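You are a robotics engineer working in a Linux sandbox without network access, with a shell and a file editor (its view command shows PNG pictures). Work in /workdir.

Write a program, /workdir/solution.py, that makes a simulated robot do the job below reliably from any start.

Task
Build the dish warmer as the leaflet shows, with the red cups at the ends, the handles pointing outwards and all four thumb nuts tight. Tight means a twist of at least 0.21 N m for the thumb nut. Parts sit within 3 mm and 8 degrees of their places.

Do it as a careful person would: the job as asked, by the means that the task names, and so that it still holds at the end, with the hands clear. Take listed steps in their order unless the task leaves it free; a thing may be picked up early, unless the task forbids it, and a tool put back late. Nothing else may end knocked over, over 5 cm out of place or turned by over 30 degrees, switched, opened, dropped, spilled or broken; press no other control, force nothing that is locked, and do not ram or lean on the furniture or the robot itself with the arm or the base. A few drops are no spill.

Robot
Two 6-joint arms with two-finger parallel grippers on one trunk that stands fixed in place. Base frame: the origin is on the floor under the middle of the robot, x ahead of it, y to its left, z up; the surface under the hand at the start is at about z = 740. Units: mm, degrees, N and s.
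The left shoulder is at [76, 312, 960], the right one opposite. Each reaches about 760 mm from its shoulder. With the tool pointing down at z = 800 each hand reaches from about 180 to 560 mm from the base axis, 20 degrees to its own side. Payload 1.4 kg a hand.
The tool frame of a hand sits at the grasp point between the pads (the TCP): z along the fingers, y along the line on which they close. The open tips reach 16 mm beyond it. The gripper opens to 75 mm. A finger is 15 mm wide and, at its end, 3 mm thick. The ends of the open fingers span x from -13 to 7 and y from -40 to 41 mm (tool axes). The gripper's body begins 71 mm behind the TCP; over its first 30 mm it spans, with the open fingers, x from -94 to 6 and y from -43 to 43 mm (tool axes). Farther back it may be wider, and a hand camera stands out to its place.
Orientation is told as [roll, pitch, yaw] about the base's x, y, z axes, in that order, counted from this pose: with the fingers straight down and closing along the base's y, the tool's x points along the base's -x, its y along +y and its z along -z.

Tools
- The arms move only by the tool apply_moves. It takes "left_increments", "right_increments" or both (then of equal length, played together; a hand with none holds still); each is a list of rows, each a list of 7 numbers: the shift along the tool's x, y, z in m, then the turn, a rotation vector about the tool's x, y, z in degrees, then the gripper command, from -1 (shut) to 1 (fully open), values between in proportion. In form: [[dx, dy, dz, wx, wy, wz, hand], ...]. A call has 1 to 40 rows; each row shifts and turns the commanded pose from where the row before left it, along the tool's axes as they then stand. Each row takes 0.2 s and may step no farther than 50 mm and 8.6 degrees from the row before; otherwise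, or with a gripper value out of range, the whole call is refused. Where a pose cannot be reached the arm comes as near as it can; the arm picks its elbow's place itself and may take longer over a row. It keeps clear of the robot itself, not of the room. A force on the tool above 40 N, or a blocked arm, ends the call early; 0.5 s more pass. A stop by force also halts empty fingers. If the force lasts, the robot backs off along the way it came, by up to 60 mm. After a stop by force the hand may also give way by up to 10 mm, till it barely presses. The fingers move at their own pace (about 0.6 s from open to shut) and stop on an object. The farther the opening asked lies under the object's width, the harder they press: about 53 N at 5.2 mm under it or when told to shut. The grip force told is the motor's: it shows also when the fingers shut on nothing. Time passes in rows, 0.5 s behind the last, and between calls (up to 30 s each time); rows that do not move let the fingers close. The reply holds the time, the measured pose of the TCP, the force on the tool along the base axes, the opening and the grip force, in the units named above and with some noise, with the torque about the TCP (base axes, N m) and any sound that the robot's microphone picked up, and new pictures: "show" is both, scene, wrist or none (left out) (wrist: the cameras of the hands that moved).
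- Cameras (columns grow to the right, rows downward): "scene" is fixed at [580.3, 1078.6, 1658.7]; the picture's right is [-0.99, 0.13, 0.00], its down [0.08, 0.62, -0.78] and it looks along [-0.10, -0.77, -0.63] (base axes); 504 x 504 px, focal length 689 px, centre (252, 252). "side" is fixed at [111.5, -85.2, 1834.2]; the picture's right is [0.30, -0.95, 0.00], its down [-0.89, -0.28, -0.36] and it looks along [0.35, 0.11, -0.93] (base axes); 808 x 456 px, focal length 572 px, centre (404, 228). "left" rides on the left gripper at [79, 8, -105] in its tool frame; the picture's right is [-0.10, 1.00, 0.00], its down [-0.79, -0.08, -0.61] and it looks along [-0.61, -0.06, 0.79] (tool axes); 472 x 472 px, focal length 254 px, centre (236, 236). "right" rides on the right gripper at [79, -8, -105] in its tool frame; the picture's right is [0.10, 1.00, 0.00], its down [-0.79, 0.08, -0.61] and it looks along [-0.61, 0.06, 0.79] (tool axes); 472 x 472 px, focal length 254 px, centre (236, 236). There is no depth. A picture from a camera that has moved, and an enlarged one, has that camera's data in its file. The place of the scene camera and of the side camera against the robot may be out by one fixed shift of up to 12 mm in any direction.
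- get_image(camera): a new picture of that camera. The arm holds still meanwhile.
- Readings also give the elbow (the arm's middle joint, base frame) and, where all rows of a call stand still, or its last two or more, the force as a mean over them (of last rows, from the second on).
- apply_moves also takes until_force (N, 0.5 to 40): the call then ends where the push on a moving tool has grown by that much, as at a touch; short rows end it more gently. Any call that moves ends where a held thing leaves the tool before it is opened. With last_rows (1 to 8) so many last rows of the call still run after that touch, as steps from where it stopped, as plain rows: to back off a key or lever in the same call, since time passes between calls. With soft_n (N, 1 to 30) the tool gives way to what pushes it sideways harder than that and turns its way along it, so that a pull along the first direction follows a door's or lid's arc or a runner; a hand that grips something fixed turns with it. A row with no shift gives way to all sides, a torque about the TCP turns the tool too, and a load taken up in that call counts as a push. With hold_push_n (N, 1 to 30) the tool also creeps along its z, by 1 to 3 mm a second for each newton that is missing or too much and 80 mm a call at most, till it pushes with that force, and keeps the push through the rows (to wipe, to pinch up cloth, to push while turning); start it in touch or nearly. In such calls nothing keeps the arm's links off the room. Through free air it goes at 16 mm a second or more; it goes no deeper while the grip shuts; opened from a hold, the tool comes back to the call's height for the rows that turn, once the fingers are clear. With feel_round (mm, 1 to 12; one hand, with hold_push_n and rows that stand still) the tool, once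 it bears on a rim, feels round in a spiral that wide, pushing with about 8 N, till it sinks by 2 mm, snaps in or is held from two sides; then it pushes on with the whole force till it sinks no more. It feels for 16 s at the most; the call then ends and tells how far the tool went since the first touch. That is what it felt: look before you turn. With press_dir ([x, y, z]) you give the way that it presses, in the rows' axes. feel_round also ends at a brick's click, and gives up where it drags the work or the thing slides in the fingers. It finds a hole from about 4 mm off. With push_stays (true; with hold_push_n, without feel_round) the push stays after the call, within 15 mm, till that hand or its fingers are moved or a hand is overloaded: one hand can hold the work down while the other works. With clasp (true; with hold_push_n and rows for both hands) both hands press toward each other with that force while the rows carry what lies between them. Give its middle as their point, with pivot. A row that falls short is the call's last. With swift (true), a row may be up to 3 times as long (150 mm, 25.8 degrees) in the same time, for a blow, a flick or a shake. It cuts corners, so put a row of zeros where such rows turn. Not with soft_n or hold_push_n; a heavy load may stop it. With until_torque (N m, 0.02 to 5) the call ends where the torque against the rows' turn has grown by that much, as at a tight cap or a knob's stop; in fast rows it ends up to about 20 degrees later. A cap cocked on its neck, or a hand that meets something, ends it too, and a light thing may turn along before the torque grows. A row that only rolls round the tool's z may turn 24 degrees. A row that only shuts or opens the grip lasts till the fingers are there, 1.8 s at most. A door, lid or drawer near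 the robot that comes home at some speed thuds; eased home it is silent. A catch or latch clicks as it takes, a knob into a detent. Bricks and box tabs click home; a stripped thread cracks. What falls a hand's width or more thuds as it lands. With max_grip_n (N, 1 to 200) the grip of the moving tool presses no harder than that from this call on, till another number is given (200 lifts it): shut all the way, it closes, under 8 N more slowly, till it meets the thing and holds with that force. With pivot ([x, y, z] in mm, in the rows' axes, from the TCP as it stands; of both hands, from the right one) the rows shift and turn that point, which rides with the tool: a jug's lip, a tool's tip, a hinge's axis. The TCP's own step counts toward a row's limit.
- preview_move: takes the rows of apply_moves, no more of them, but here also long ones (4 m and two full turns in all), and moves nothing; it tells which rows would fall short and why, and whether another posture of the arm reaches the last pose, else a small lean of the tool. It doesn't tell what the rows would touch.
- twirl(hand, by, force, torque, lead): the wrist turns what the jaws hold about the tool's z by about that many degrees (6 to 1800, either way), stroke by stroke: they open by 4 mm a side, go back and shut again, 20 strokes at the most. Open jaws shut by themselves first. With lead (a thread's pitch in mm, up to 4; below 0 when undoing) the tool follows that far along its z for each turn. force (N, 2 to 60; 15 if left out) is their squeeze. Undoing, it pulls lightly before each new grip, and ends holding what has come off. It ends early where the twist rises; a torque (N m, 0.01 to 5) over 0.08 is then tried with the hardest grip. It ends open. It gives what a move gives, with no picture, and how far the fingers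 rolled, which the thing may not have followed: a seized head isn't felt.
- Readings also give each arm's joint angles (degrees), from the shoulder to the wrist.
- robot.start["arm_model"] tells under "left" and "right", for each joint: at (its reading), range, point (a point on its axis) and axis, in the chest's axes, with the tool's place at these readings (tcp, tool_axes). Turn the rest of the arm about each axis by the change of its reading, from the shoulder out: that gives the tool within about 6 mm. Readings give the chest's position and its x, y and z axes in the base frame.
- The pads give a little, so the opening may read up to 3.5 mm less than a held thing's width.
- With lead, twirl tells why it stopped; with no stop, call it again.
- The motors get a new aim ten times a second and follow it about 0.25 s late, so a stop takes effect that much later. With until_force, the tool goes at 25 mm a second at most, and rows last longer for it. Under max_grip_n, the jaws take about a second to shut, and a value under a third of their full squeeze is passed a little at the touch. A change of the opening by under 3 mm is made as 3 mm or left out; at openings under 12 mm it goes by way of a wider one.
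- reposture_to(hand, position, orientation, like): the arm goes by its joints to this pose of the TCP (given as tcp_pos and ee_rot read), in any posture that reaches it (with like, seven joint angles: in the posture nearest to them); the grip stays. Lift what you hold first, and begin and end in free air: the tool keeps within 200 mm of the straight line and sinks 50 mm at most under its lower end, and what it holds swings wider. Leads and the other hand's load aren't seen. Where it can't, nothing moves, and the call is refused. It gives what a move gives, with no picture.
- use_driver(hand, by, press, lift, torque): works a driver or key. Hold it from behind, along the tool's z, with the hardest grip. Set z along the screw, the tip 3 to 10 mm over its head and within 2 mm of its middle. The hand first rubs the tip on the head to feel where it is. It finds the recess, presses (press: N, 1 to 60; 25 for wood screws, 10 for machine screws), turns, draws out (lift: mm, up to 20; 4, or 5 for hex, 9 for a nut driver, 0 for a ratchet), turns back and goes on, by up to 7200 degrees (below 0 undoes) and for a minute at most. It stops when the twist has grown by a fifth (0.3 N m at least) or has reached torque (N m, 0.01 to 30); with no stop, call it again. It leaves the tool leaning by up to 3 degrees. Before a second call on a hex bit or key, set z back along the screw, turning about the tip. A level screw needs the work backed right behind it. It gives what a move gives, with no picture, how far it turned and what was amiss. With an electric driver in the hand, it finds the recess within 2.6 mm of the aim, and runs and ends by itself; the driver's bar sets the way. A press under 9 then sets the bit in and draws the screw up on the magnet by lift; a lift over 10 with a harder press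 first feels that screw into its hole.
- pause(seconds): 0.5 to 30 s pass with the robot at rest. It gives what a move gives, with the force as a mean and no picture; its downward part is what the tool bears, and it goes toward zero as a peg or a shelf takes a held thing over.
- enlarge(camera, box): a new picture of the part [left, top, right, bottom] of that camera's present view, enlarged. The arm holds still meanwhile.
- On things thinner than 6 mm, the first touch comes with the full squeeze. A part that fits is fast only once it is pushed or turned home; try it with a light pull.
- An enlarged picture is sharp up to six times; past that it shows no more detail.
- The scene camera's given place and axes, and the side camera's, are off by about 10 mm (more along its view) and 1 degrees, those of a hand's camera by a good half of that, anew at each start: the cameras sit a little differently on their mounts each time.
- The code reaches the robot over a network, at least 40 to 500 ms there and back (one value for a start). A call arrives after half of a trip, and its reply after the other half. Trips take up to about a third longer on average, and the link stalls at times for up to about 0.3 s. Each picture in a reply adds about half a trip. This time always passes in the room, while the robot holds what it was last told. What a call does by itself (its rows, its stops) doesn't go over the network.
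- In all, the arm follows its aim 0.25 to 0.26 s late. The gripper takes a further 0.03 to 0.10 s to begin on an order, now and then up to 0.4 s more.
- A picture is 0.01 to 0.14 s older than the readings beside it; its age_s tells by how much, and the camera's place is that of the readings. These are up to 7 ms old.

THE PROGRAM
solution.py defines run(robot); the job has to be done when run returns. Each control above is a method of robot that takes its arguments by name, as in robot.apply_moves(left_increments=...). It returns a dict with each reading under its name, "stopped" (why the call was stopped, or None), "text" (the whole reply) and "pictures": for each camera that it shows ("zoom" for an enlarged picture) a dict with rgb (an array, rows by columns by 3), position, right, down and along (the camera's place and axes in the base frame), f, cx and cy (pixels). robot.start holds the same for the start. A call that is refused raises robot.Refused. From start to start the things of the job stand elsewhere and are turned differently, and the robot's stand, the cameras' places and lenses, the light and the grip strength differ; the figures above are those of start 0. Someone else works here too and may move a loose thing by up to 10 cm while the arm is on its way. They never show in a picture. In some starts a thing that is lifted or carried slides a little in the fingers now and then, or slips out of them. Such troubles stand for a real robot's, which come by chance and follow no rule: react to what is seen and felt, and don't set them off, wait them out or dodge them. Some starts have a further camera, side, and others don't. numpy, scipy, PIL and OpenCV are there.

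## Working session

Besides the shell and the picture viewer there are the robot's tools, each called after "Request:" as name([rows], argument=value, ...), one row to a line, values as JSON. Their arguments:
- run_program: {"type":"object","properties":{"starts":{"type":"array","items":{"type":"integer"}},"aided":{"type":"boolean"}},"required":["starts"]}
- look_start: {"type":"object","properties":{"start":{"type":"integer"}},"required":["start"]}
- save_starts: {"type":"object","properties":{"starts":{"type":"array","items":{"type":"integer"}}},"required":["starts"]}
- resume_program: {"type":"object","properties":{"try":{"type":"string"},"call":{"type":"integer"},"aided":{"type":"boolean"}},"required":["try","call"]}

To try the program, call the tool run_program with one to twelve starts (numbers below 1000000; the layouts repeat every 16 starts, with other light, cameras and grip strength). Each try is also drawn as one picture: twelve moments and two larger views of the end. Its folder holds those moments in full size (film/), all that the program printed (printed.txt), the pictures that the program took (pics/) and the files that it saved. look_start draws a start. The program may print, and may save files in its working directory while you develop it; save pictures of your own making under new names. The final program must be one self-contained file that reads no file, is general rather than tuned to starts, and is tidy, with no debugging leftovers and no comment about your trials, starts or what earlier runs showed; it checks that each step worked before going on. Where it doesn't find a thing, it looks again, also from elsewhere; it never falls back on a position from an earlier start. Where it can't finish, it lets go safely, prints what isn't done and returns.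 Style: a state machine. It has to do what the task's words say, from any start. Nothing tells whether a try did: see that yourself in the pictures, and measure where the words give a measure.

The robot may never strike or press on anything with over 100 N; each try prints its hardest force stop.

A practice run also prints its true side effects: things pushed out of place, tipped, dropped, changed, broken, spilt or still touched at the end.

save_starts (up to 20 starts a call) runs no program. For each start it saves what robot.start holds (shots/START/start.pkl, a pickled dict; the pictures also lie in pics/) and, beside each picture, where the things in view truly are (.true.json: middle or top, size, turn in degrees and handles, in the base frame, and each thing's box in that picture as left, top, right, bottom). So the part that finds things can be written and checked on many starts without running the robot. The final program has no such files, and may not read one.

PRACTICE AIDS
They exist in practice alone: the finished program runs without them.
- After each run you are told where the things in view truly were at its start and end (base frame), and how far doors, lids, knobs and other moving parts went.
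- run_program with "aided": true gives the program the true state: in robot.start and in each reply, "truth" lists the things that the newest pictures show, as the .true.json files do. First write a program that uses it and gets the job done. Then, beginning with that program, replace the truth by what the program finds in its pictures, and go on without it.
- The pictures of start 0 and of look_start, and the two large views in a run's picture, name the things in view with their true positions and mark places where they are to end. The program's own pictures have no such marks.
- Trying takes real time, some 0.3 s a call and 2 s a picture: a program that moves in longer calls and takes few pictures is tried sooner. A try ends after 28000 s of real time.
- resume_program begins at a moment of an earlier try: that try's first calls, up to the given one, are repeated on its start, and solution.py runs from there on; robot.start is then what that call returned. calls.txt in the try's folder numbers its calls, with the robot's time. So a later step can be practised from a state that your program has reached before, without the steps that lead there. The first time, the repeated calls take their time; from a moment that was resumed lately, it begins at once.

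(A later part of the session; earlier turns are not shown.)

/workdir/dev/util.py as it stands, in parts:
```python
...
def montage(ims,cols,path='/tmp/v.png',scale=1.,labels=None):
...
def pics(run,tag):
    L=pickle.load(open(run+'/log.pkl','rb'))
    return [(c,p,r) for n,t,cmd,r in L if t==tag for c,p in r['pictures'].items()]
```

```bash
cd /workdir; cat dev/lib0.py dev/kin0.py; cat dev/util.py; sed -n 1,200p dev/geo.py
```

```text
import time, pickle
import numpy as np
from scipy.spatial.transform import Rotation as Rot
R0=np.diag([-1.,1,-1])
def rpy(r): return Rot.from_euler('xyz',r,degrees=True).as_matrix()@R0
def to_rpy(R): return Rot.from_matrix(R@R0).as_euler('xyz',degrees=True)
def rv(v): return Rot.from_rotvec(v,degrees=True).as_matrix()
def lg(R): return Rot.from_matrix(R).as_rotvec(degrees=True)
class X:
    def __init__(s,robot):
        s.r=robot; s.last=dict(robot.start); s.log=[]
        s.cmd={h:s.pose(h) for h in('left','right')}; s.g={'left':1.,'right':1.}
        s.log.append(('start',None,None,robot.start))
    def pose(s,h): return np.array(s.last[h+'_tcp_pos'],float),rpy(s.last[h+'_ee_rot'])
    def call(s,name,tag='',**k):
        t=time.time()
        r=getattr(s.r,name)(**k); s.last.update(r)
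        s.log.append((name,tag,{h:(c[0].copy(),c[1].copy()) for h,c in s.cmd.items()},r))
        s.dt=time.time()-t
        return r
    def rows(s,h,p,R,step=30,astep=7,n=None):
        p0,Ra=s.cmd[h]; p=np.array(p,float); w=lg(Ra.T@R)
        n=n or max(1,int(np.ceil(max(np.linalg.norm(p-p0)/step,np.linalg.norm(w)/astep))))
        out=[]
        for i in range(n):
            Ri=Ra@rv(w*i/n)
            out.append([*(Ri.T@(p-p0)/n/1000),*(w/n),s.g[h]])
        s.cmd[h]=(p,R)
        return [[float(a) for a in r] for r in out]
    def go(s,h,p,R=None,g=None,step=30,astep=7,n=None,still=0,tag='',quiet=False,**k):
        if R is None: R=s.cmd[h][1]
        if g is not None: s.g[h]=g
        rows=s.rows(h,p,R,step,astep,n)+[[0,0,0,0,0,0,s.g[h]]]*still
        while rows:
            r=s.call('apply_moves',tag=tag,**{h+'_increments':rows[:40]},**k); rows=rows[40:]
        if not quiet: s.show(h,tag,r)
        return r
    def show(s,h,tag,r):
        pm,Rm=s.pose(h); p,R=s.cmd[h]
        print(f"{tag:8s} t={s.last['time']:.1f} rt={s.dt:.1f} p={pm} e={np.round(pm-p,1)} er={np.round(lg(Rm@R.T),1)} F={s.last[h+'_contact_force']} w={s.last[h+'_grip_width']} q={s.last[h+'_joint angles']}",r['stopped'] or '')
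    def save(s): pickle.dump(s.log,open('log.pkl','wb'))
import numpy as np
from scipy.spatial.transform import Rotation as Rot
J=[0,1,3,4,5,6]
def rod(a,t):
    c,s=np.cos(t),np.sin(t); x,y,z=a; C=1-c
    return np.array([[c+x*x*C,x*y*C-z*s,x*z*C+y*s],[y*x*C+z*s,c+y*y*C,y*z*C-x*s],[z*x*C-y*s,z*y*C+x*s,c+z*z*C]])
class Kin:
    def __init__(s,m):
        s.q0=np.array(m['at'])[J]; s.rng=np.array(m['range'])[J]; s.pt=np.array(m['point'])[J]+[0,0,960]
        s.ax=np.array(m['axis'])[J]; s.ax/=np.linalg.norm(s.ax,axis=1)[:,None]
        s.p0=np.array(m['tcp'])+[0,0,960]; s.R0=Rot.from_matrix(np.array(m['tool_axes']).T).as_matrix()
    def fk(s,q,jac=False):
        R=np.eye(3); t=np.zeros(3); A=[];P=[]
        for i in range(6):
            A.append(R@s.ax[i]); P.append(R@s.pt[i]+t)
            Ri=rod(s.ax[i],np.radians(q[i]-s.q0[i]))
            t=t+R@(s.pt[i]-Ri@s.pt[i]); R=R@Ri
        p=R@s.p0+t
        if not jac: return p,R@s.R0
        A=np.array(A);P=np.array(P)
        return p,R@s.R0,np.vstack([np.cross(A,p-P).T*np.pi/180,A.T])
    def ik(s,p,R,q,it=30,margin=0.):
        q=np.array(q,float); W=np.array([1,1,1,3,3,3.])
        for _ in range(it):
            pc,Rc,Jm=s.fk(q,True)
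            e=np.r_[p-pc,Rot.from_matrix(R@Rc.T).as_rotvec(degrees=True)]*W
            if e@e<1e-5: break
            Jm=Jm*W[:,None]
            d=np.linalg.solve(Jm.T@Jm+0.02*np.eye(6),Jm.T@e)
            d*=min(1,25/np.abs(d).max())
            q=np.clip(q+d,s.rng[:,0]+margin,s.rng[:,1]-margin)
        return q,np.sqrt(e@e)
import pickle, numpy as np, cv2
from PIL import Image
np.set_printoptions(precision=2,suppress=True,linewidth=170)
def montage(ims,cols,path='/tmp/v.png',scale=1.,labels=None):
    H=max(i.shape[0] for i in ims); W=max(i.shape[1] for i in ims)
    rows=(len(ims)+cols-1)//cols
    M=np.zeros((rows*H,cols*W,3),np.uint8)
    for k,i in enumerate(ims):
        if i.ndim==2: i=np.dstack([i]*3)
        i=np.ascontiguousarray(np.clip(i,0,255).astype(np.uint8))
        if labels is not None: cv2.putText(i,str(labels[k]),(4,18),0,0.55,(0,255,255),2 if scale<0.8 else 1)
        M[k//cols*H:k//cols*H+i.shape[0],k%cols*W:k%cols*W+i.shape[1]]=i
    if scale!=1: M=cv2.resize(M,None,fx=scale,fy=scale,interpolation=cv2.INTER_AREA if scale<1 else cv2.INTER_CUBIC)
    Image.fromarray(M).save(path)
def pics(run,tag):
    L=pickle.load(open(run+'/log.pkl','rb'))
    return [(c,p,r) for n,t,cmd,r in L if t==tag for c,p in r['pictures'].items()]
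"""Offline geometry measurement: free-form edge fit by scipy least squares."""
import numpy as np, cv2
from scipy.optimize import least_squares
from scipy.spatial.transform import Rotation as Rot
def rv(v): return Rot.from_rotvec(v,degrees=True).as_matrix()
def lg(R): return Rot.from_matrix(R).as_rotvec(degrees=True)
class V:
    def __init__(s,p,blur=0.7):
        s.rgb=p['rgb']; s.im=cv2.GaussianBlur(np.sqrt(p['rgb'].astype('f')+4)*16,(0,0),blur)
        s.C=np.array(p['position'],float); s.R=Rot.from_matrix(np.array([p['right'],p['down'],p['along']]).T).as_matrix()
        s.f=p['f']; s.c=np.array([p['cx'],p['cy']])-0.5
    def proj(s,P,C=None,R=None):
        d=(P-(s.C if C is None else C))@(s.R if R is None else R)
        return s.c+s.f*d[...,:2]/d[...,2:]
    def samp(s,uv):
        return cv2.remap(s.im,uv[...,0].astype('f'),uv[...,1].astype('f'),cv2.INTER_LINEAR,borderMode=cv2.BORDER_REPLICATE)
    def prof(s,uv,n,L,pol=None,st=0.5):
        t=n[:,::-1]*[1,-1]; k=np.arange(-L-st,L+st*1.5,st)
        a=sum(s.samp(uv[:,None]+k[None,:,None]*n[:,None]+j*t[:,None]) for j in(-1,0,1))/3
        d=(a[:,2:]-a[:,:-2])/(2*st); g=np.linalg.norm(d,axis=2)
        if pol is not None: g=np.where(pol[:,None]==0,g,np.maximum(0,d.sum(2)*pol[:,None]/1.73))
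        return k[1:-1],g
    def meas(s,uv,n,L,pol=None):
        k,g=s.prof(uv,n,L,pol)
        pk=np.zeros_like(g); m=(g[:,1:-1]>=g[:,2:])&(g[:,1:-1]>g[:,:-2]); pk[:,1:-1]=m*g[:,1:-1]
        i=np.argmax(np.sqrt(pk)*np.exp(-(k/L)**2),1); i=np.clip(i,1,len(k)-2); r=np.arange(len(i))
        a,b,c=g[r,i-1],g[r,i],g[r,i+1]
        d=k[i]+0.5*np.clip(0.5*(a-c)/np.minimum(a-2*b+c,-1e-6),-.5,.5)
        H,W=s.im.shape[:2]
        ok=(pk[r,i]>2.5)&(uv.min(1)>L+1)&(uv[:,0]<W-L-1)&(uv[:,1]<H-L-1)
        return d,ok
def circ(c,r,n=40,a0=0,a1=360):
    a=np.radians(np.linspace(a0,a1,n,endpoint=False))
    return np.array(c)+r*np.c_[np.cos(a),np.sin(a),0*a],np.c_[-np.sin(a),np.cos(a),0*a]
def line(a,b,n=20):
    a=np.array(a,float);b=np.array(b,float); t=(np.arange(n)+.5)/n
    return a+t[:,None]*(b-a),np.tile((b-a)/np.linalg.norm(b-a),(n,1))
def tube(PT,r,eye,side):
    P,T=PT; n=np.cross(T,P-eye); n/=np.linalg.norm(n,axis=1)[:,None]
    if np.ndim(side): n*=np.sign(n@side)[:,None]
    else: n*=side
    return P+r*n,T
def cat(L): return np.vstack([l[0] for l in L]),np.vstack([l[1] for l in L])
def normals(v,P,T,C=None,R=None):
    uv=v.proj(P,C,R); t=v.proj(P+0.05*T[:,:3],C,R)-uv; t/=np.linalg.norm(t,axis=1)[:,None]
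    return uv,t[:,::-1]*[1,-1]
def polar(v,P,T,n,C,R):
    if T.shape[1]==3: return None
    return np.sign(((v.proj(P+0.05*T[:,3:],C,R)-v.proj(P,C,R))*n).sum(1))
def draw(v,uv,ok=None,s=1):
    im=cv2.resize(v.rgb,None,fx=s,fy=s,interpolation=cv2.INTER_CUBIC)
    for k,p in enumerate(uv):
        if np.abs(p).max()<3000: cv2.circle(im,(int((p[0]+.5)*s*8-4),int((p[1]+.5)*s*8-4)),7,(255,0,255) if ok is None or ok[k] else (0,255,255),-1,cv2.LINE_AA,3)
    return im
G0=dict(zt=14.4,rx=145.,ry=45.,rr=3.95,ri=24.2,ro=27.7,rh=4.,pitch=60.,oy=12.,py=-44.,pr=3.95,ph=14.,rnd=3.,tr=3.0,L=165.,W=65.)
def base_model(g,eye):
    L=[]; U=[]; B=[]; zt=g['zt']
    for k in(-1.5,-.5,.5,1.5):
        for r,sg in((g['ri'],-1),(g['ro'],1)):
            for z,up in((zt+g['rh'],1),(zt,-1)):
                c=np.array([k*g['pitch'],g['oy'],z]); P,T=circ(c,r,30); L.append((P,T))
                e=eye-P; e/=np.linalg.norm(e,axis=1)[:,None]
                U.append(sg*((P-c)/r*e).sum(1)>0.2); B.append(np.tile([0,0,up],(30,1)))
    for sx in(-1,1):
        for sy in(-1,1):
            x,y=sx*g['rx'],sy*g['ry']
            for s in(-1,1): L.append(tube(line([x,y,zt+3],[x,y,100],10),g['rr'],eye,s))
            L.append(circ([x,y,105],g['tr'],10))
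    for s in(-1,1): L.append(tube(line([0,g['py'],zt+1],[0,g['py'],zt+g['ph']-2],4),g['pr'],eye,s))
    r=g['rnd']; a,b=g['L']-r,g['W']-r; z=zt-r
    for s in(-1,1):
        L.append(tube(line([-a,s*b,z],[a,s*b,z],30),r,eye,np.array([0,s,1.])))
        L.append(tube(line([s*a,-b,z],[s*a,b,z],14),r,eye,np.array([s,0,1.])))
    P,T=cat(L); use=np.ones(len(P),bool); n=len(P)-88
    for s in(-1,1):
        use[n:n+30]=eye[1]*s<g['W']; use[n+30:n+44]=eye[0]*s<g['L']; n+=44
    U=np.concatenate(U); use[:len(U)]=U; Br=np.zeros_like(P); Br[:len(U)]=np.vstack(B)
    return P,np.c_[T,Br],use
def fit(items,x0,Ls,prior=None,scale=0.5):
    """items: list of (view, fn(x)->(P,T,use,C,R))"""
    x=np.array(x0,float)
    for L in Ls:
        M=[]
        for v,fn in items:
            P,T,use,C,R=fn(x); uv,n=normals(v,P,T,C,R); d,ok=v.meas(uv,n,L,polar(v,P,T,n,C,R)); ok&=use
            M.append((uv+d[:,None]*n,n,ok))
        def res(x):
            o=[]
            for (v,fn),(m,n,ok) in zip(items,M):
                P,T,use,C,R=fn(x); o.append(((v.proj(P,C,R)-m)*n).sum(1)[ok])
            if prior is not None: o.append(prior(x))
            return np.concatenate(o)
        s=least_squares(res,x,loss='cauchy',f_scale=max(scale,L/6),max_nfev=12); x=s.x
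    return x,s
def shift_search(v,P,T,use,C,R,rng=40,rolls=(0,),cap=8):
    gx=cv2.Sobel(v.im,-1,1,0)/8; gy=cv2.Sobel(v.im,-1,0,1)/8
    Jxx,Jxy,Jyy=[(a*b).sum(2) for a,b in((gx,gx),(gx,gy),(gy,gy))]
    m=Jxx+Jyy+cap**2; A=cv2.GaussianBlur(np.dstack([(Jxx-Jyy)/m,2*Jxy/m]),(0,0),1.3)
    A=cv2.copyMakeBorder(A,rng,rng,rng,rng,cv2.BORDER_CONSTANT); best=(-1e9,)
    H,W=v.im.shape[:2]
    for ro in rolls:
        R1=R@rv([0,0,ro]); uv,n=normals(v,P[use],T[use],C,R1); S=np.zeros((2*rng+1,2*rng+1))
        for (u,w),(a,b) in zip(np.round(uv).astype(int),n):
            if 0<=u<W and 0<=w<H: S+=A[w:w+2*rng+1,u:u+2*rng+1]@np.array([a*a-b*b,2*a*b],'f')
        j,i=np.unravel_index(S.argmax(),S.shape)
        if S[j,i]>best[0]: best=(S[j,i],R1@rv(np.degrees([(j-rng)/v.f,-(i-rng)/v.f,0])))
    return best[1]
```

View /workdir/start0/pics/000_scene.png

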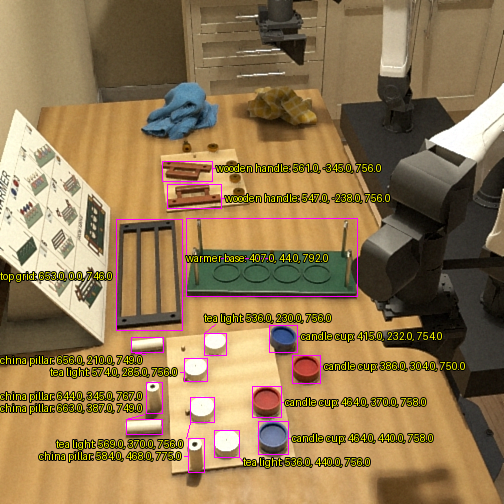

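View /workdir/start0/pics/000_side.png

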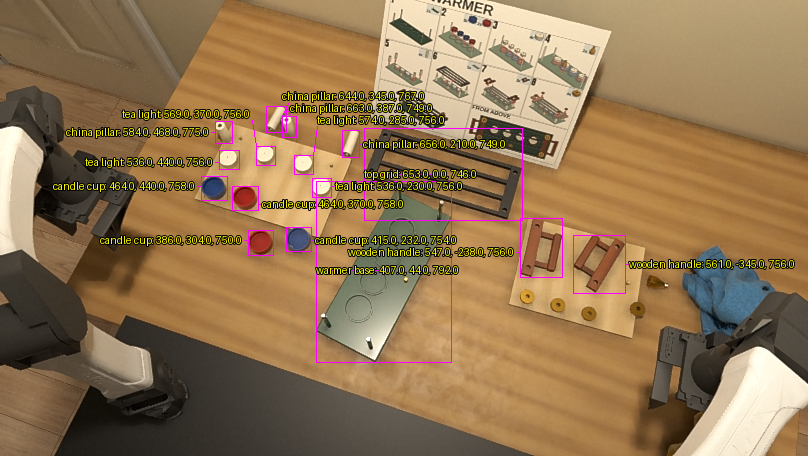

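```bash
cd /workdir; cat dev/exp_head.py | tail -40; cat solution.py | tail -80; ls shots/0 shots/0/pics; cat shots/0/pics/*scene*.true.json | head -c 2500
```

```text
    def fk(s,q,jac=False):
        R=np.eye(3); t=np.zeros(3); A=[];P=[]
        for i in range(6):
            A.append(R@s.ax[i]); P.append(R@s.pt[i]+t)
            Ri=rod(s.ax[i],np.radians(q[i]-s.q0[i]))
            t=t+R@(s.pt[i]-Ri@s.pt[i]); R=R@Ri
        p=R@s.p0+t
        if not jac: return p,R@s.R0
        A=np.array(A);P=np.array(P)
        return p,R@s.R0,np.vstack([np.cross(A,p-P).T*np.pi/180,A.T])
    def ik(s,p,R,q,it=30,margin=0.):
        q=np.array(q,float); W=np.array([1,1,1,3,3,3.])
        for _ in range(it):
            pc,Rc,Jm=s.fk(q,True)
            e=np.r_[p-pc,Rot.from_matrix(R@Rc.T).as_rotvec(degrees=True)]*W
            if e@e<1e-5: break
            Jm=Jm*W[:,None]
            d=np.linalg.solve(Jm.T@Jm+0.02*np.eye(6),Jm.T@e)
            d*=min(1,25/np.abs(d).max())
            q=np.clip(q+d,s.rng[:,0]+margin,s.rng[:,1]-margin)
        return q,np.sqrt(e@e)
def goq(x,K,h,p,R,tag='',g=None,**k):
    q0,_=K[h].ik(*x.cmd[h],np.array(x.last[h+'_joint angles'])[J])
    q1,e=K[h].ik(np.array(p,float),R,q0,margin=2)
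    if e>1: return None
    if g is not None: x.g[h]=g
    n=int(np.abs(q1-q0).max()/6)+1
    rows=[]
    for i in range(1,n+1): rows+=x.rows(h,*K[h].fk(q0+(q1-q0)*i/n),step=45,astep=8)
    rows+=[[0,0,0,0,0,0,x.g[h]]]*2
    while len(rows)>40:
        x.call('apply_moves',tag=tag,**{h+'_increments':rows[:40]}); rows=rows[40:]
    return x.call('apply_moves',tag=tag,**{h+'_increments':rows},**k)
def proj(p,P):
    d=np.array(P)-p['position']; z=d@p['along']
    return np.array([p['cx']+p['f']*(d@p['right'])/z,p['cy']+p['f']*(d@p['down'])/z])
def zoom(x,cam,P,half,tag):
    p=x.r.start['pictures'][cam]; u,v=proj(p,P); s=half*p['f']/np.linalg.norm(P-p['position'])
    H,W=p['rgb'].shape[:2]
    x.call('enlarge',tag=tag,camera=cam,box=[max(0,int(u-s)),max(0,int(v-s)),min(W,int(u+s)),min(H,int(v+s))])
            d*=min(1,25/np.abs(d).max())
            q=np.clip(q+d,s.rng[:,0]+margin,s.rng[:,1]-margin)
        return q,np.sqrt(e@e)
def goq(x,K,h,p,R,tag='',g=None,**k):
    q0,_=K[h].ik(*x.cmd[h],np.array(x.last[h+'_joint angles'])[J])
    q1,e=K[h].ik(np.array(p,float),R,q0,margin=2)
    if e>1: return None
    if g is not None: x.g[h]=g
    n=int(np.abs(q1-q0).max()/6)+1
    rows=[]
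    for i in range(1,n+1): rows+=x.rows(h,*K[h].fk(q0+(q1-q0)*i/n),step=45,astep=8)
    rows+=[[0,0,0,0,0,0,x.g[h]]]*2
    while len(rows)>40:
        x.call('apply_moves',tag=tag,**{h+'_increments':rows[:40]}); rows=rows[40:]
    return x.call('apply_moves',tag=tag,**{h+'_increments':rows},**k)
def proj(p,P):
    d=np.array(P)-p['position']; z=d@p['along']
    return np.array([p['cx']+p['f']*(d@p['right'])/z,p['cy']+p['f']*(d@p['down'])/z])
def zoom(x,cam,P,half,tag):
    p=x.r.start['pictures'][cam]; u,v=proj(p,P); s=half*p['f']/np.linalg.norm(P-p['position'])
    H,W=p['rgb'].shape[:2]
    x.call('enlarge',tag=tag,camera=cam,box=[max(0,int(u-s)),max(0,int(v-s)),min(W,int(u+s)),min(H,int(v+s))])

def run(robot):
    import sys
    out=sys.stdout; sys.stdout=open('log.txt','w')
    x=X(robot); K={h:Kin(robot.start['arm_model'][h]) for h in('left','right')}
    T=robot.start['truth']; b=[t for t in T if t['name']=='warmer base'][0]; B=np.array(b['centre']); B[2]=740
    Rb=rv([0,0,b['yaw']])
    def look(h,P,yaw,tilt,dist,tag,half=60):
        R=rv([0,0,yaw])@rv([0,-tilt,0])@R0
        d=np.array([-0.35,0,0.94]); p=np.array(P)-R@d*dist-R@np.array([79,0,-105])
        r=goq(x,K,h,p,R,tag=tag+'_full',g=1,show='wrist')
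        if r is None: print('no',tag,p); return
        u,v=proj(r['pictures'][h],P); s=half*254/dist
        x.call('enlarge',tag=tag,camera=h,box=[int(u-s),int(v-s),int(u+s),int(v+s)])
    first=b['yaw']>-30
    if first:
        for yaw,tilt in((-20,20),(20,35)):
            look('right',[553,-238,756],yaw+10,tilt,220,'handle',85)
            look('right',[553,-455,750],yaw-15,tilt,200,'snuffer',50)
            look('right',[457,-280,754],yaw,tilt,180,'nut',45)
            look('right',[653,-146,746],yaw+10,tilt+10,220,'grid',85)
        goq(x,K,'right',[250,-480,980],rpy([0,0,0]))
        for yaw,tilt in((-20,10),(20,30)):
            look('left',[386,304,750],yaw,tilt,180,'cup',45)
            look('left',[536,230,756],yaw,tilt+5,180,'light',45)
            look('left',[656,210,750],yaw,tilt+15,180,'pillar',50)
            look('left',[584,468,775],yaw+20,tilt+15,200,'pillar',55)
        goq(x,K,'left',[270,460,990],rpy([0,0,0]))
    else:
        h='right'
        for yaw,tilt in((10,0),(100,0),(100,40),(10,50)):
            for g in (1,-1):
                goq(x,K,h,[330,-280,900],rv([0,0,yaw])@rv([0,-tilt,0])@R0,g=g)
                x.call('pause',seconds=0.7)
                p,R=x.pose(h)
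                zoom(x,'scene',p+R@[-10,0,-70],150,'hand'); zoom(x,'scene',p+R@[0,0,-15],70,'tips')
        look('right',[580,-410,765],0,25,200,'snuffer',50)
        look('right',[580,-410,765],-40,35,200,'snuffer',50)
        rod_=B+Rb@[145,-45,0]; R=rv([0,0,30])@rv([0,-15,0])@R0
        goq(x,K,h,rod_+[0,0,150],R,g=0.3,tag='over',show='wrist')
        x.go(h,rod_+[0,0,50],R,step=15,still=2,tag='rod',show='wrist')
        x.go(h,rod_+[0,0,50],R,g=-1,still=5,tag='rod',show='wrist')
        for k in range(1,7): x.go(h,rod_+[-20*k,0,50],R,step=5,still=2,tag='drag')
        x.call('get_image',camera='scene',tag='scene')
        for k in range(1,4): x.go(h,rod_+[-120,0,50],rv([0,0,8*k])@R,astep=2,still=2,tag='turn')
        print(x.call('get_image',camera='scene',tag='scene')['truth'][0])
        R=x.cmd[h][1]
        for k in range(1,5): x.go(h,rod_+[-120,0,50+6*k],R,step=5,still=3,tag='lift')
        print(x.call('get_image',camera='scene',tag='scene')['truth'][0])
        x.go(h,rod_+[-120,0,50],R,step=5,still=3,tag='down')
        x.go(h,rod_+[-120,0,50],R,g=0.3,still=4,tag='open')
        x.go(h,rod_+[-120,0,200],R,tag='up')
        r=x.go(h,[300,-300,800],rpy([0,0,0]),g=-1,tag='pre')
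        r=x.go(h,[300,-300,735],step=4,tag='touch',until_force=4); print(r['text'])
        for k in range(3): x.go(h,x.cmd[h][0],still=1,tag='still')
        x.go(h,x.cmd[h][0]+[0,0,40],still=2,tag='up40')
        x.go(h,x.cmd[h][0]+[0,0,100],still=2,tag='up100')
    x.save(); sys.stdout.close(); sys.stdout=out
shots/0:
pics
start.pkl

shots/0/pics:
000_left.json
000_left.png
000_left.true.json
000_right.json
000_right.png
000_right.true.json
000_scene.json
000_scene.png
000_scene.true.json
000_side.json
000_side.png
000_side.true.json
{"time_s": 0.0, "things": [{"name": "warmer base", "centre": [407.0, 44.0, 792.0], "size": [330.0, 130.0, 105.0], "yaw": -9.0, "tilt": 0, "foot_top_z": [740.0, 845.0], "box": [186, 218, 357, 296]}, {"name": "top grid", "centre": [653.0, 0.0, 746.0], "size": [312.0, 120.0, 12.0], "yaw": -90.0, "tilt": 0, "foot_top_z": [740.0, 752.0], "box": [116, 219, 182, 330]}, {"name": "candle cup", "centre": [464.0, 370.0, 758.0], "size": [47.0, 47.0, 20.0], "yaw": -90.0, "tilt": 0, "foot_top_z": [748.0, 768.0], "box": [252, 386, 281, 417]}, {"name": "tea light", "centre": [536.0, 440.0, 756.0], "size": [38.0, 38.0, 16.0], "yaw": -90.0, "tilt": 0, "foot_top_z": [748.0, 764.0], "box": [214, 430, 239, 457]}, {"name": "candle cup", "centre": [464.0, 440.0, 758.0], "size": [47.0, 47.0, 20.0], "yaw": -90.0, "tilt": 0, "foot_top_z": [748.0, 768.0], "box": [258, 421, 288, 454]}, {"name": "tea light", "centre": [569.0, 370.0, 756.0], "size": [38.0, 38.0, 16.0], "yaw": -145.0, "tilt": 0, "foot_top_z": [748.0, 764.0], "box": [190, 397, 214, 422]}, {"name": "candle cup", "centre": [415.0, 232.0, 754.0], "size": [47.0, 47.0, 20.0], "yaw": -157.0, "tilt": 12, "foot_top_z": [738.0, 771.0], "box": [269, 325, 297, 352]}, {"name": "tea light", "centre": [574.0, 285.0,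 756.0], "size": [38.0, 38.0, 16.0], "yaw": 91.0, "tilt": 0, "foot_top_z": [748.0, 764.0], "box": [184, 358, 207, 381]}, {"name": "candle cup", "centre": [386.0, 304.0, 750.0], "size": [47.0, 47.0, 20.0], "yaw": -173.0, "tilt": 0, "foot_top_z": [740.0, 760.0], "box": [292, 355, 320, 383]}, {"name": "tea light", "centre": [536.0, 230.0, 756.0], "size": [38.0, 38.0, 16.0], "yaw": -90.0, "tilt": 0, "foot_top_z": [748.0, 764.0], "box": [204, 333, 226, 355]}, {"name": "china pillar", "centre": [584.0, 468.0, 775.0], "size": [20.0, 20.0, 55.0], "yaw": -62.0, "tilt": 0, "foot_top_z": [748.0, 803.0], "box": [188, 438, 204, 472]}, {"name": "china pillar", "centre": [663.0, 387.0, 749.0], "size": [20.0, 20.0, 55.0], "yaw": -93.0, "tilt": 90, "foot_top_z": [736.0, 762.0], "box": [126, 419, 162, 434]}, {"name": "china pillar", "centre": [644.0, 345.0, 767.0], "size": [20.0, 20.0, 55.0], "yaw": 155.0, "tilt": 0, "foot_top_z": [740.0, 795.0], "box": [146, 382, 162, 413]}, {"name": "china pillar", "centre": [656.0, 210.0, 749.0], "size": [20.0, 20.0, 55.0], "yaw": -88.0, "tilt": 90, "foot_top_z": [736.0, 762.0], "box": [131, 337, 163, 352]}, {"name": "wooden handle", "centre": [547.0, -238.0, 756.0], "size": [63.0, 120.0, 16.0], "yaw": -8
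```

```bash
cd /workdir; cat > /tmp/a.py <<'E'
import sys; sys.path.insert(0,'dev')
from util import *
ims=[];lab=[]
for t in('cup','light','pillar','nut','snuffer','handle','grid'):
    for c,p,r in pics('runs/005_start0',t): ims.append(p['rgb']); lab.append(t)
for c,p,r in pics('runs/005_start3','snuffer'): ims.append(p['rgb']); lab.append('snuf')
print(len(ims),ims[0].shape)
montage(ims[:9],3,'/tmp/v.png',1,lab[:9]); montage(ims[9:],3,'/tmp/v2.png',1,lab[9:])
E
python3 /tmp/a.py
```

```text
17 (472, 472, 3)
```

View /tmp/v.png

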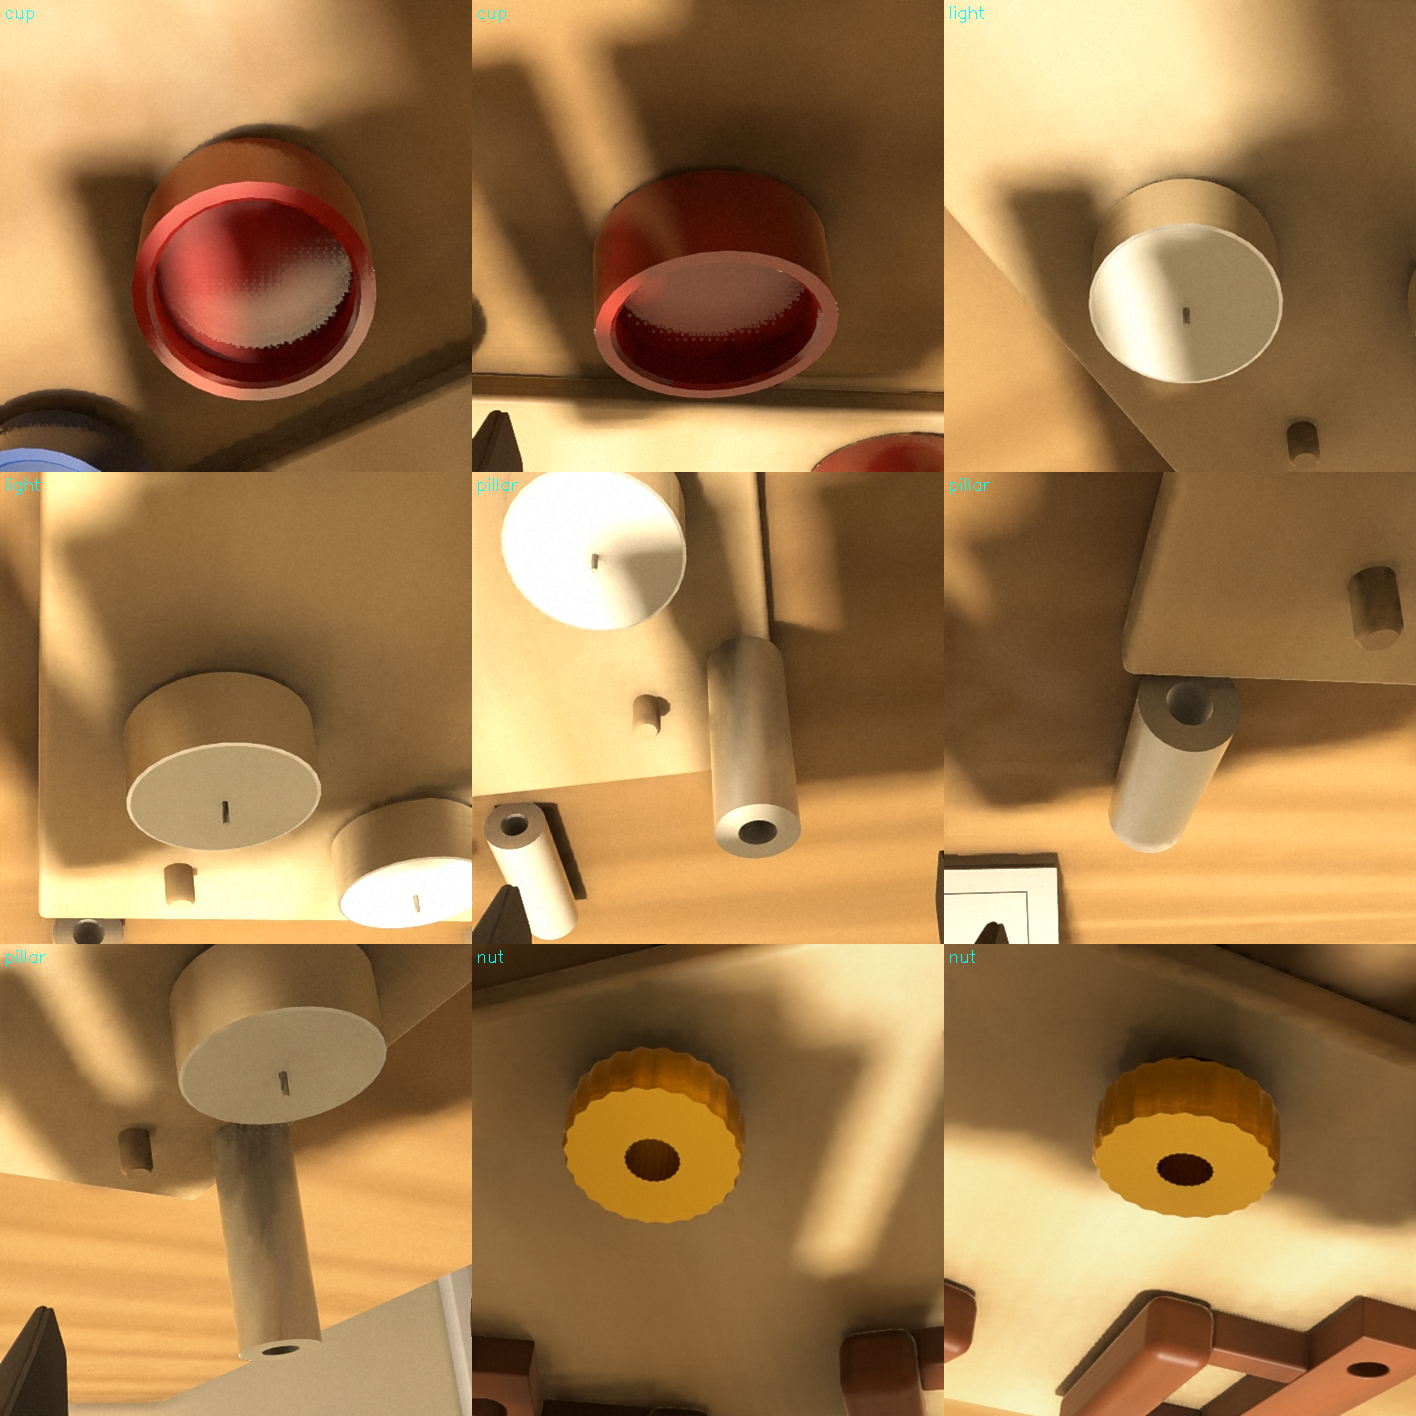

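View /tmp/v2.png

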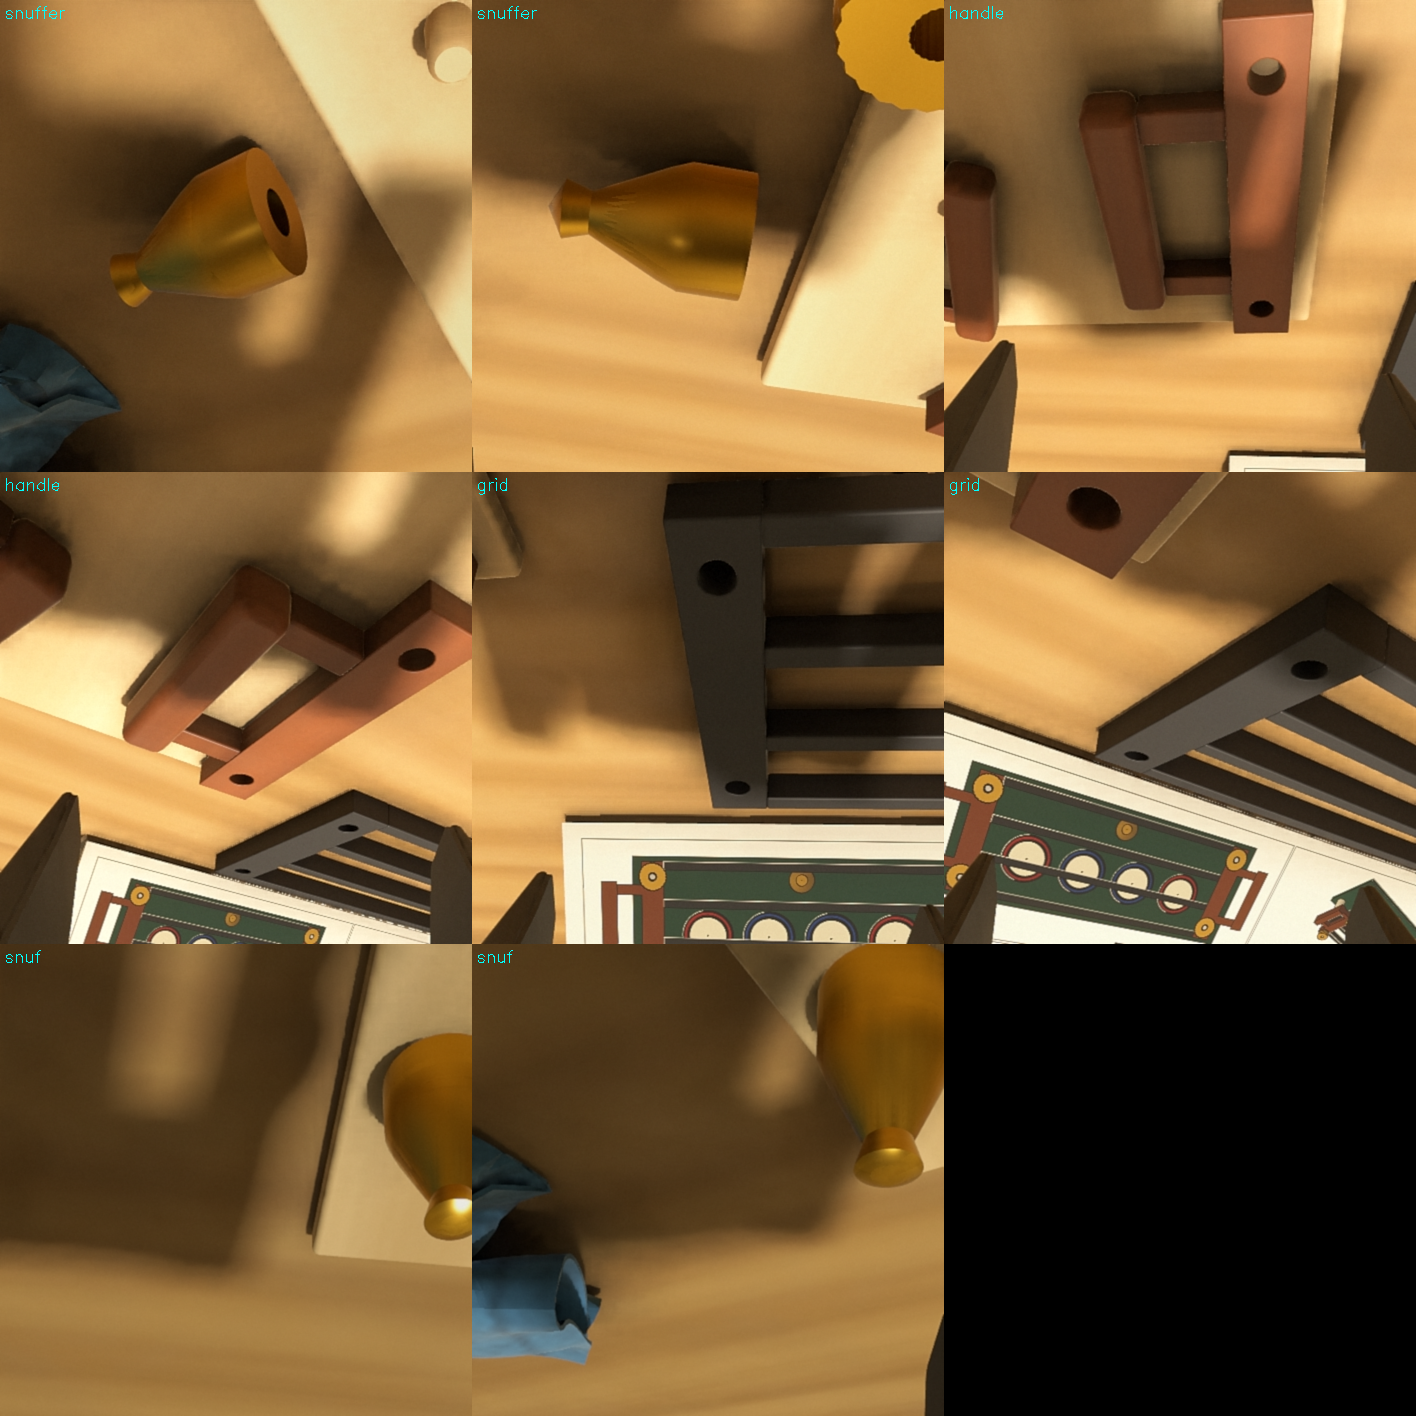

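```bash
cd /workdir; cat > /tmp/a.py <<'E'
import sys; sys.path.insert(0,'dev')
from util import *
ims=[];lab=[]
for s in(0,3,12,9):
  for t in('scene_L','scene_R','scene_grid'):
    for c,p,r in pics(f'runs/004_start{s}',t): ims.append(p['rgb']); lab.append(f"{s} {t} f{p['f']:.0f}")
montage(ims,3,'/tmp/v.png',0.85,lab)
for s in range(16):
    S=pickle.load(open(f'shots/{s}/start.pkl','rb')); p=S['pictures']
    print(s,np.round(p['scene']['position']),round(p['scene']['f']),np.round(p['side']['position']) if 'side' in p else None, round(p['left']['f']))
ims=[pickle.load(open(f'shots/{s}/start.pkl','rb'))['pictures']['scene']['rgb'] for s in range(16)]
montage(ims,4,'/tmp/v2.png',0.75,list(range(16)))
E
python3 /tmp/a.py
```

```text
0 [ 580. 1079. 1659.] 689 [ 112.  -85. 1834.] 254
1 [ 794. -772. 1969.] 581 [ 250. -194. 1864.] 254
2 [  748. -1059.  1704.] 653 [ 137. -139. 2204.] 254
3 [ 577. -692. 1532.] 482 [  36.  117. 2169.] 254
4 [ 794. -773. 1572.] 461 [ 208.  -54. 1890.] 254
5 [ 316. -657. 1620.] 507 [ 282.  363. 1868.] 254
6 [   -9. -1400.  1792.] 692 [ 273.  -51. 1875.] 254
7 [ 778.  659. 1531.] 585 [ 241. -158. 1909.] 254
8 [ 619.  550. 1660.] 513 [  40. -258. 2172.] 254
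9 [ 552. 1110. 1576.] 692 [ 230.  -78. 1876.] 254
10 [ 730. -713. 1436.] 513 [ 152. -205. 2152.] 254
11 [ 706.  561. 1676.] 466 [ 229. -108. 1881.] 254
12 [ 248.  789. 1528.] 470 [ 258.  110. 1876.] 254
13 [ 796. -969. 1714.] 692 [ 108. -239. 2168.] 254
14 [ 707.  702. 1486.] 462 [  86. -189. 2160.] 254
15 [ 454.  745. 1506.] 468 [ 280.  -74. 1858.] 254
```

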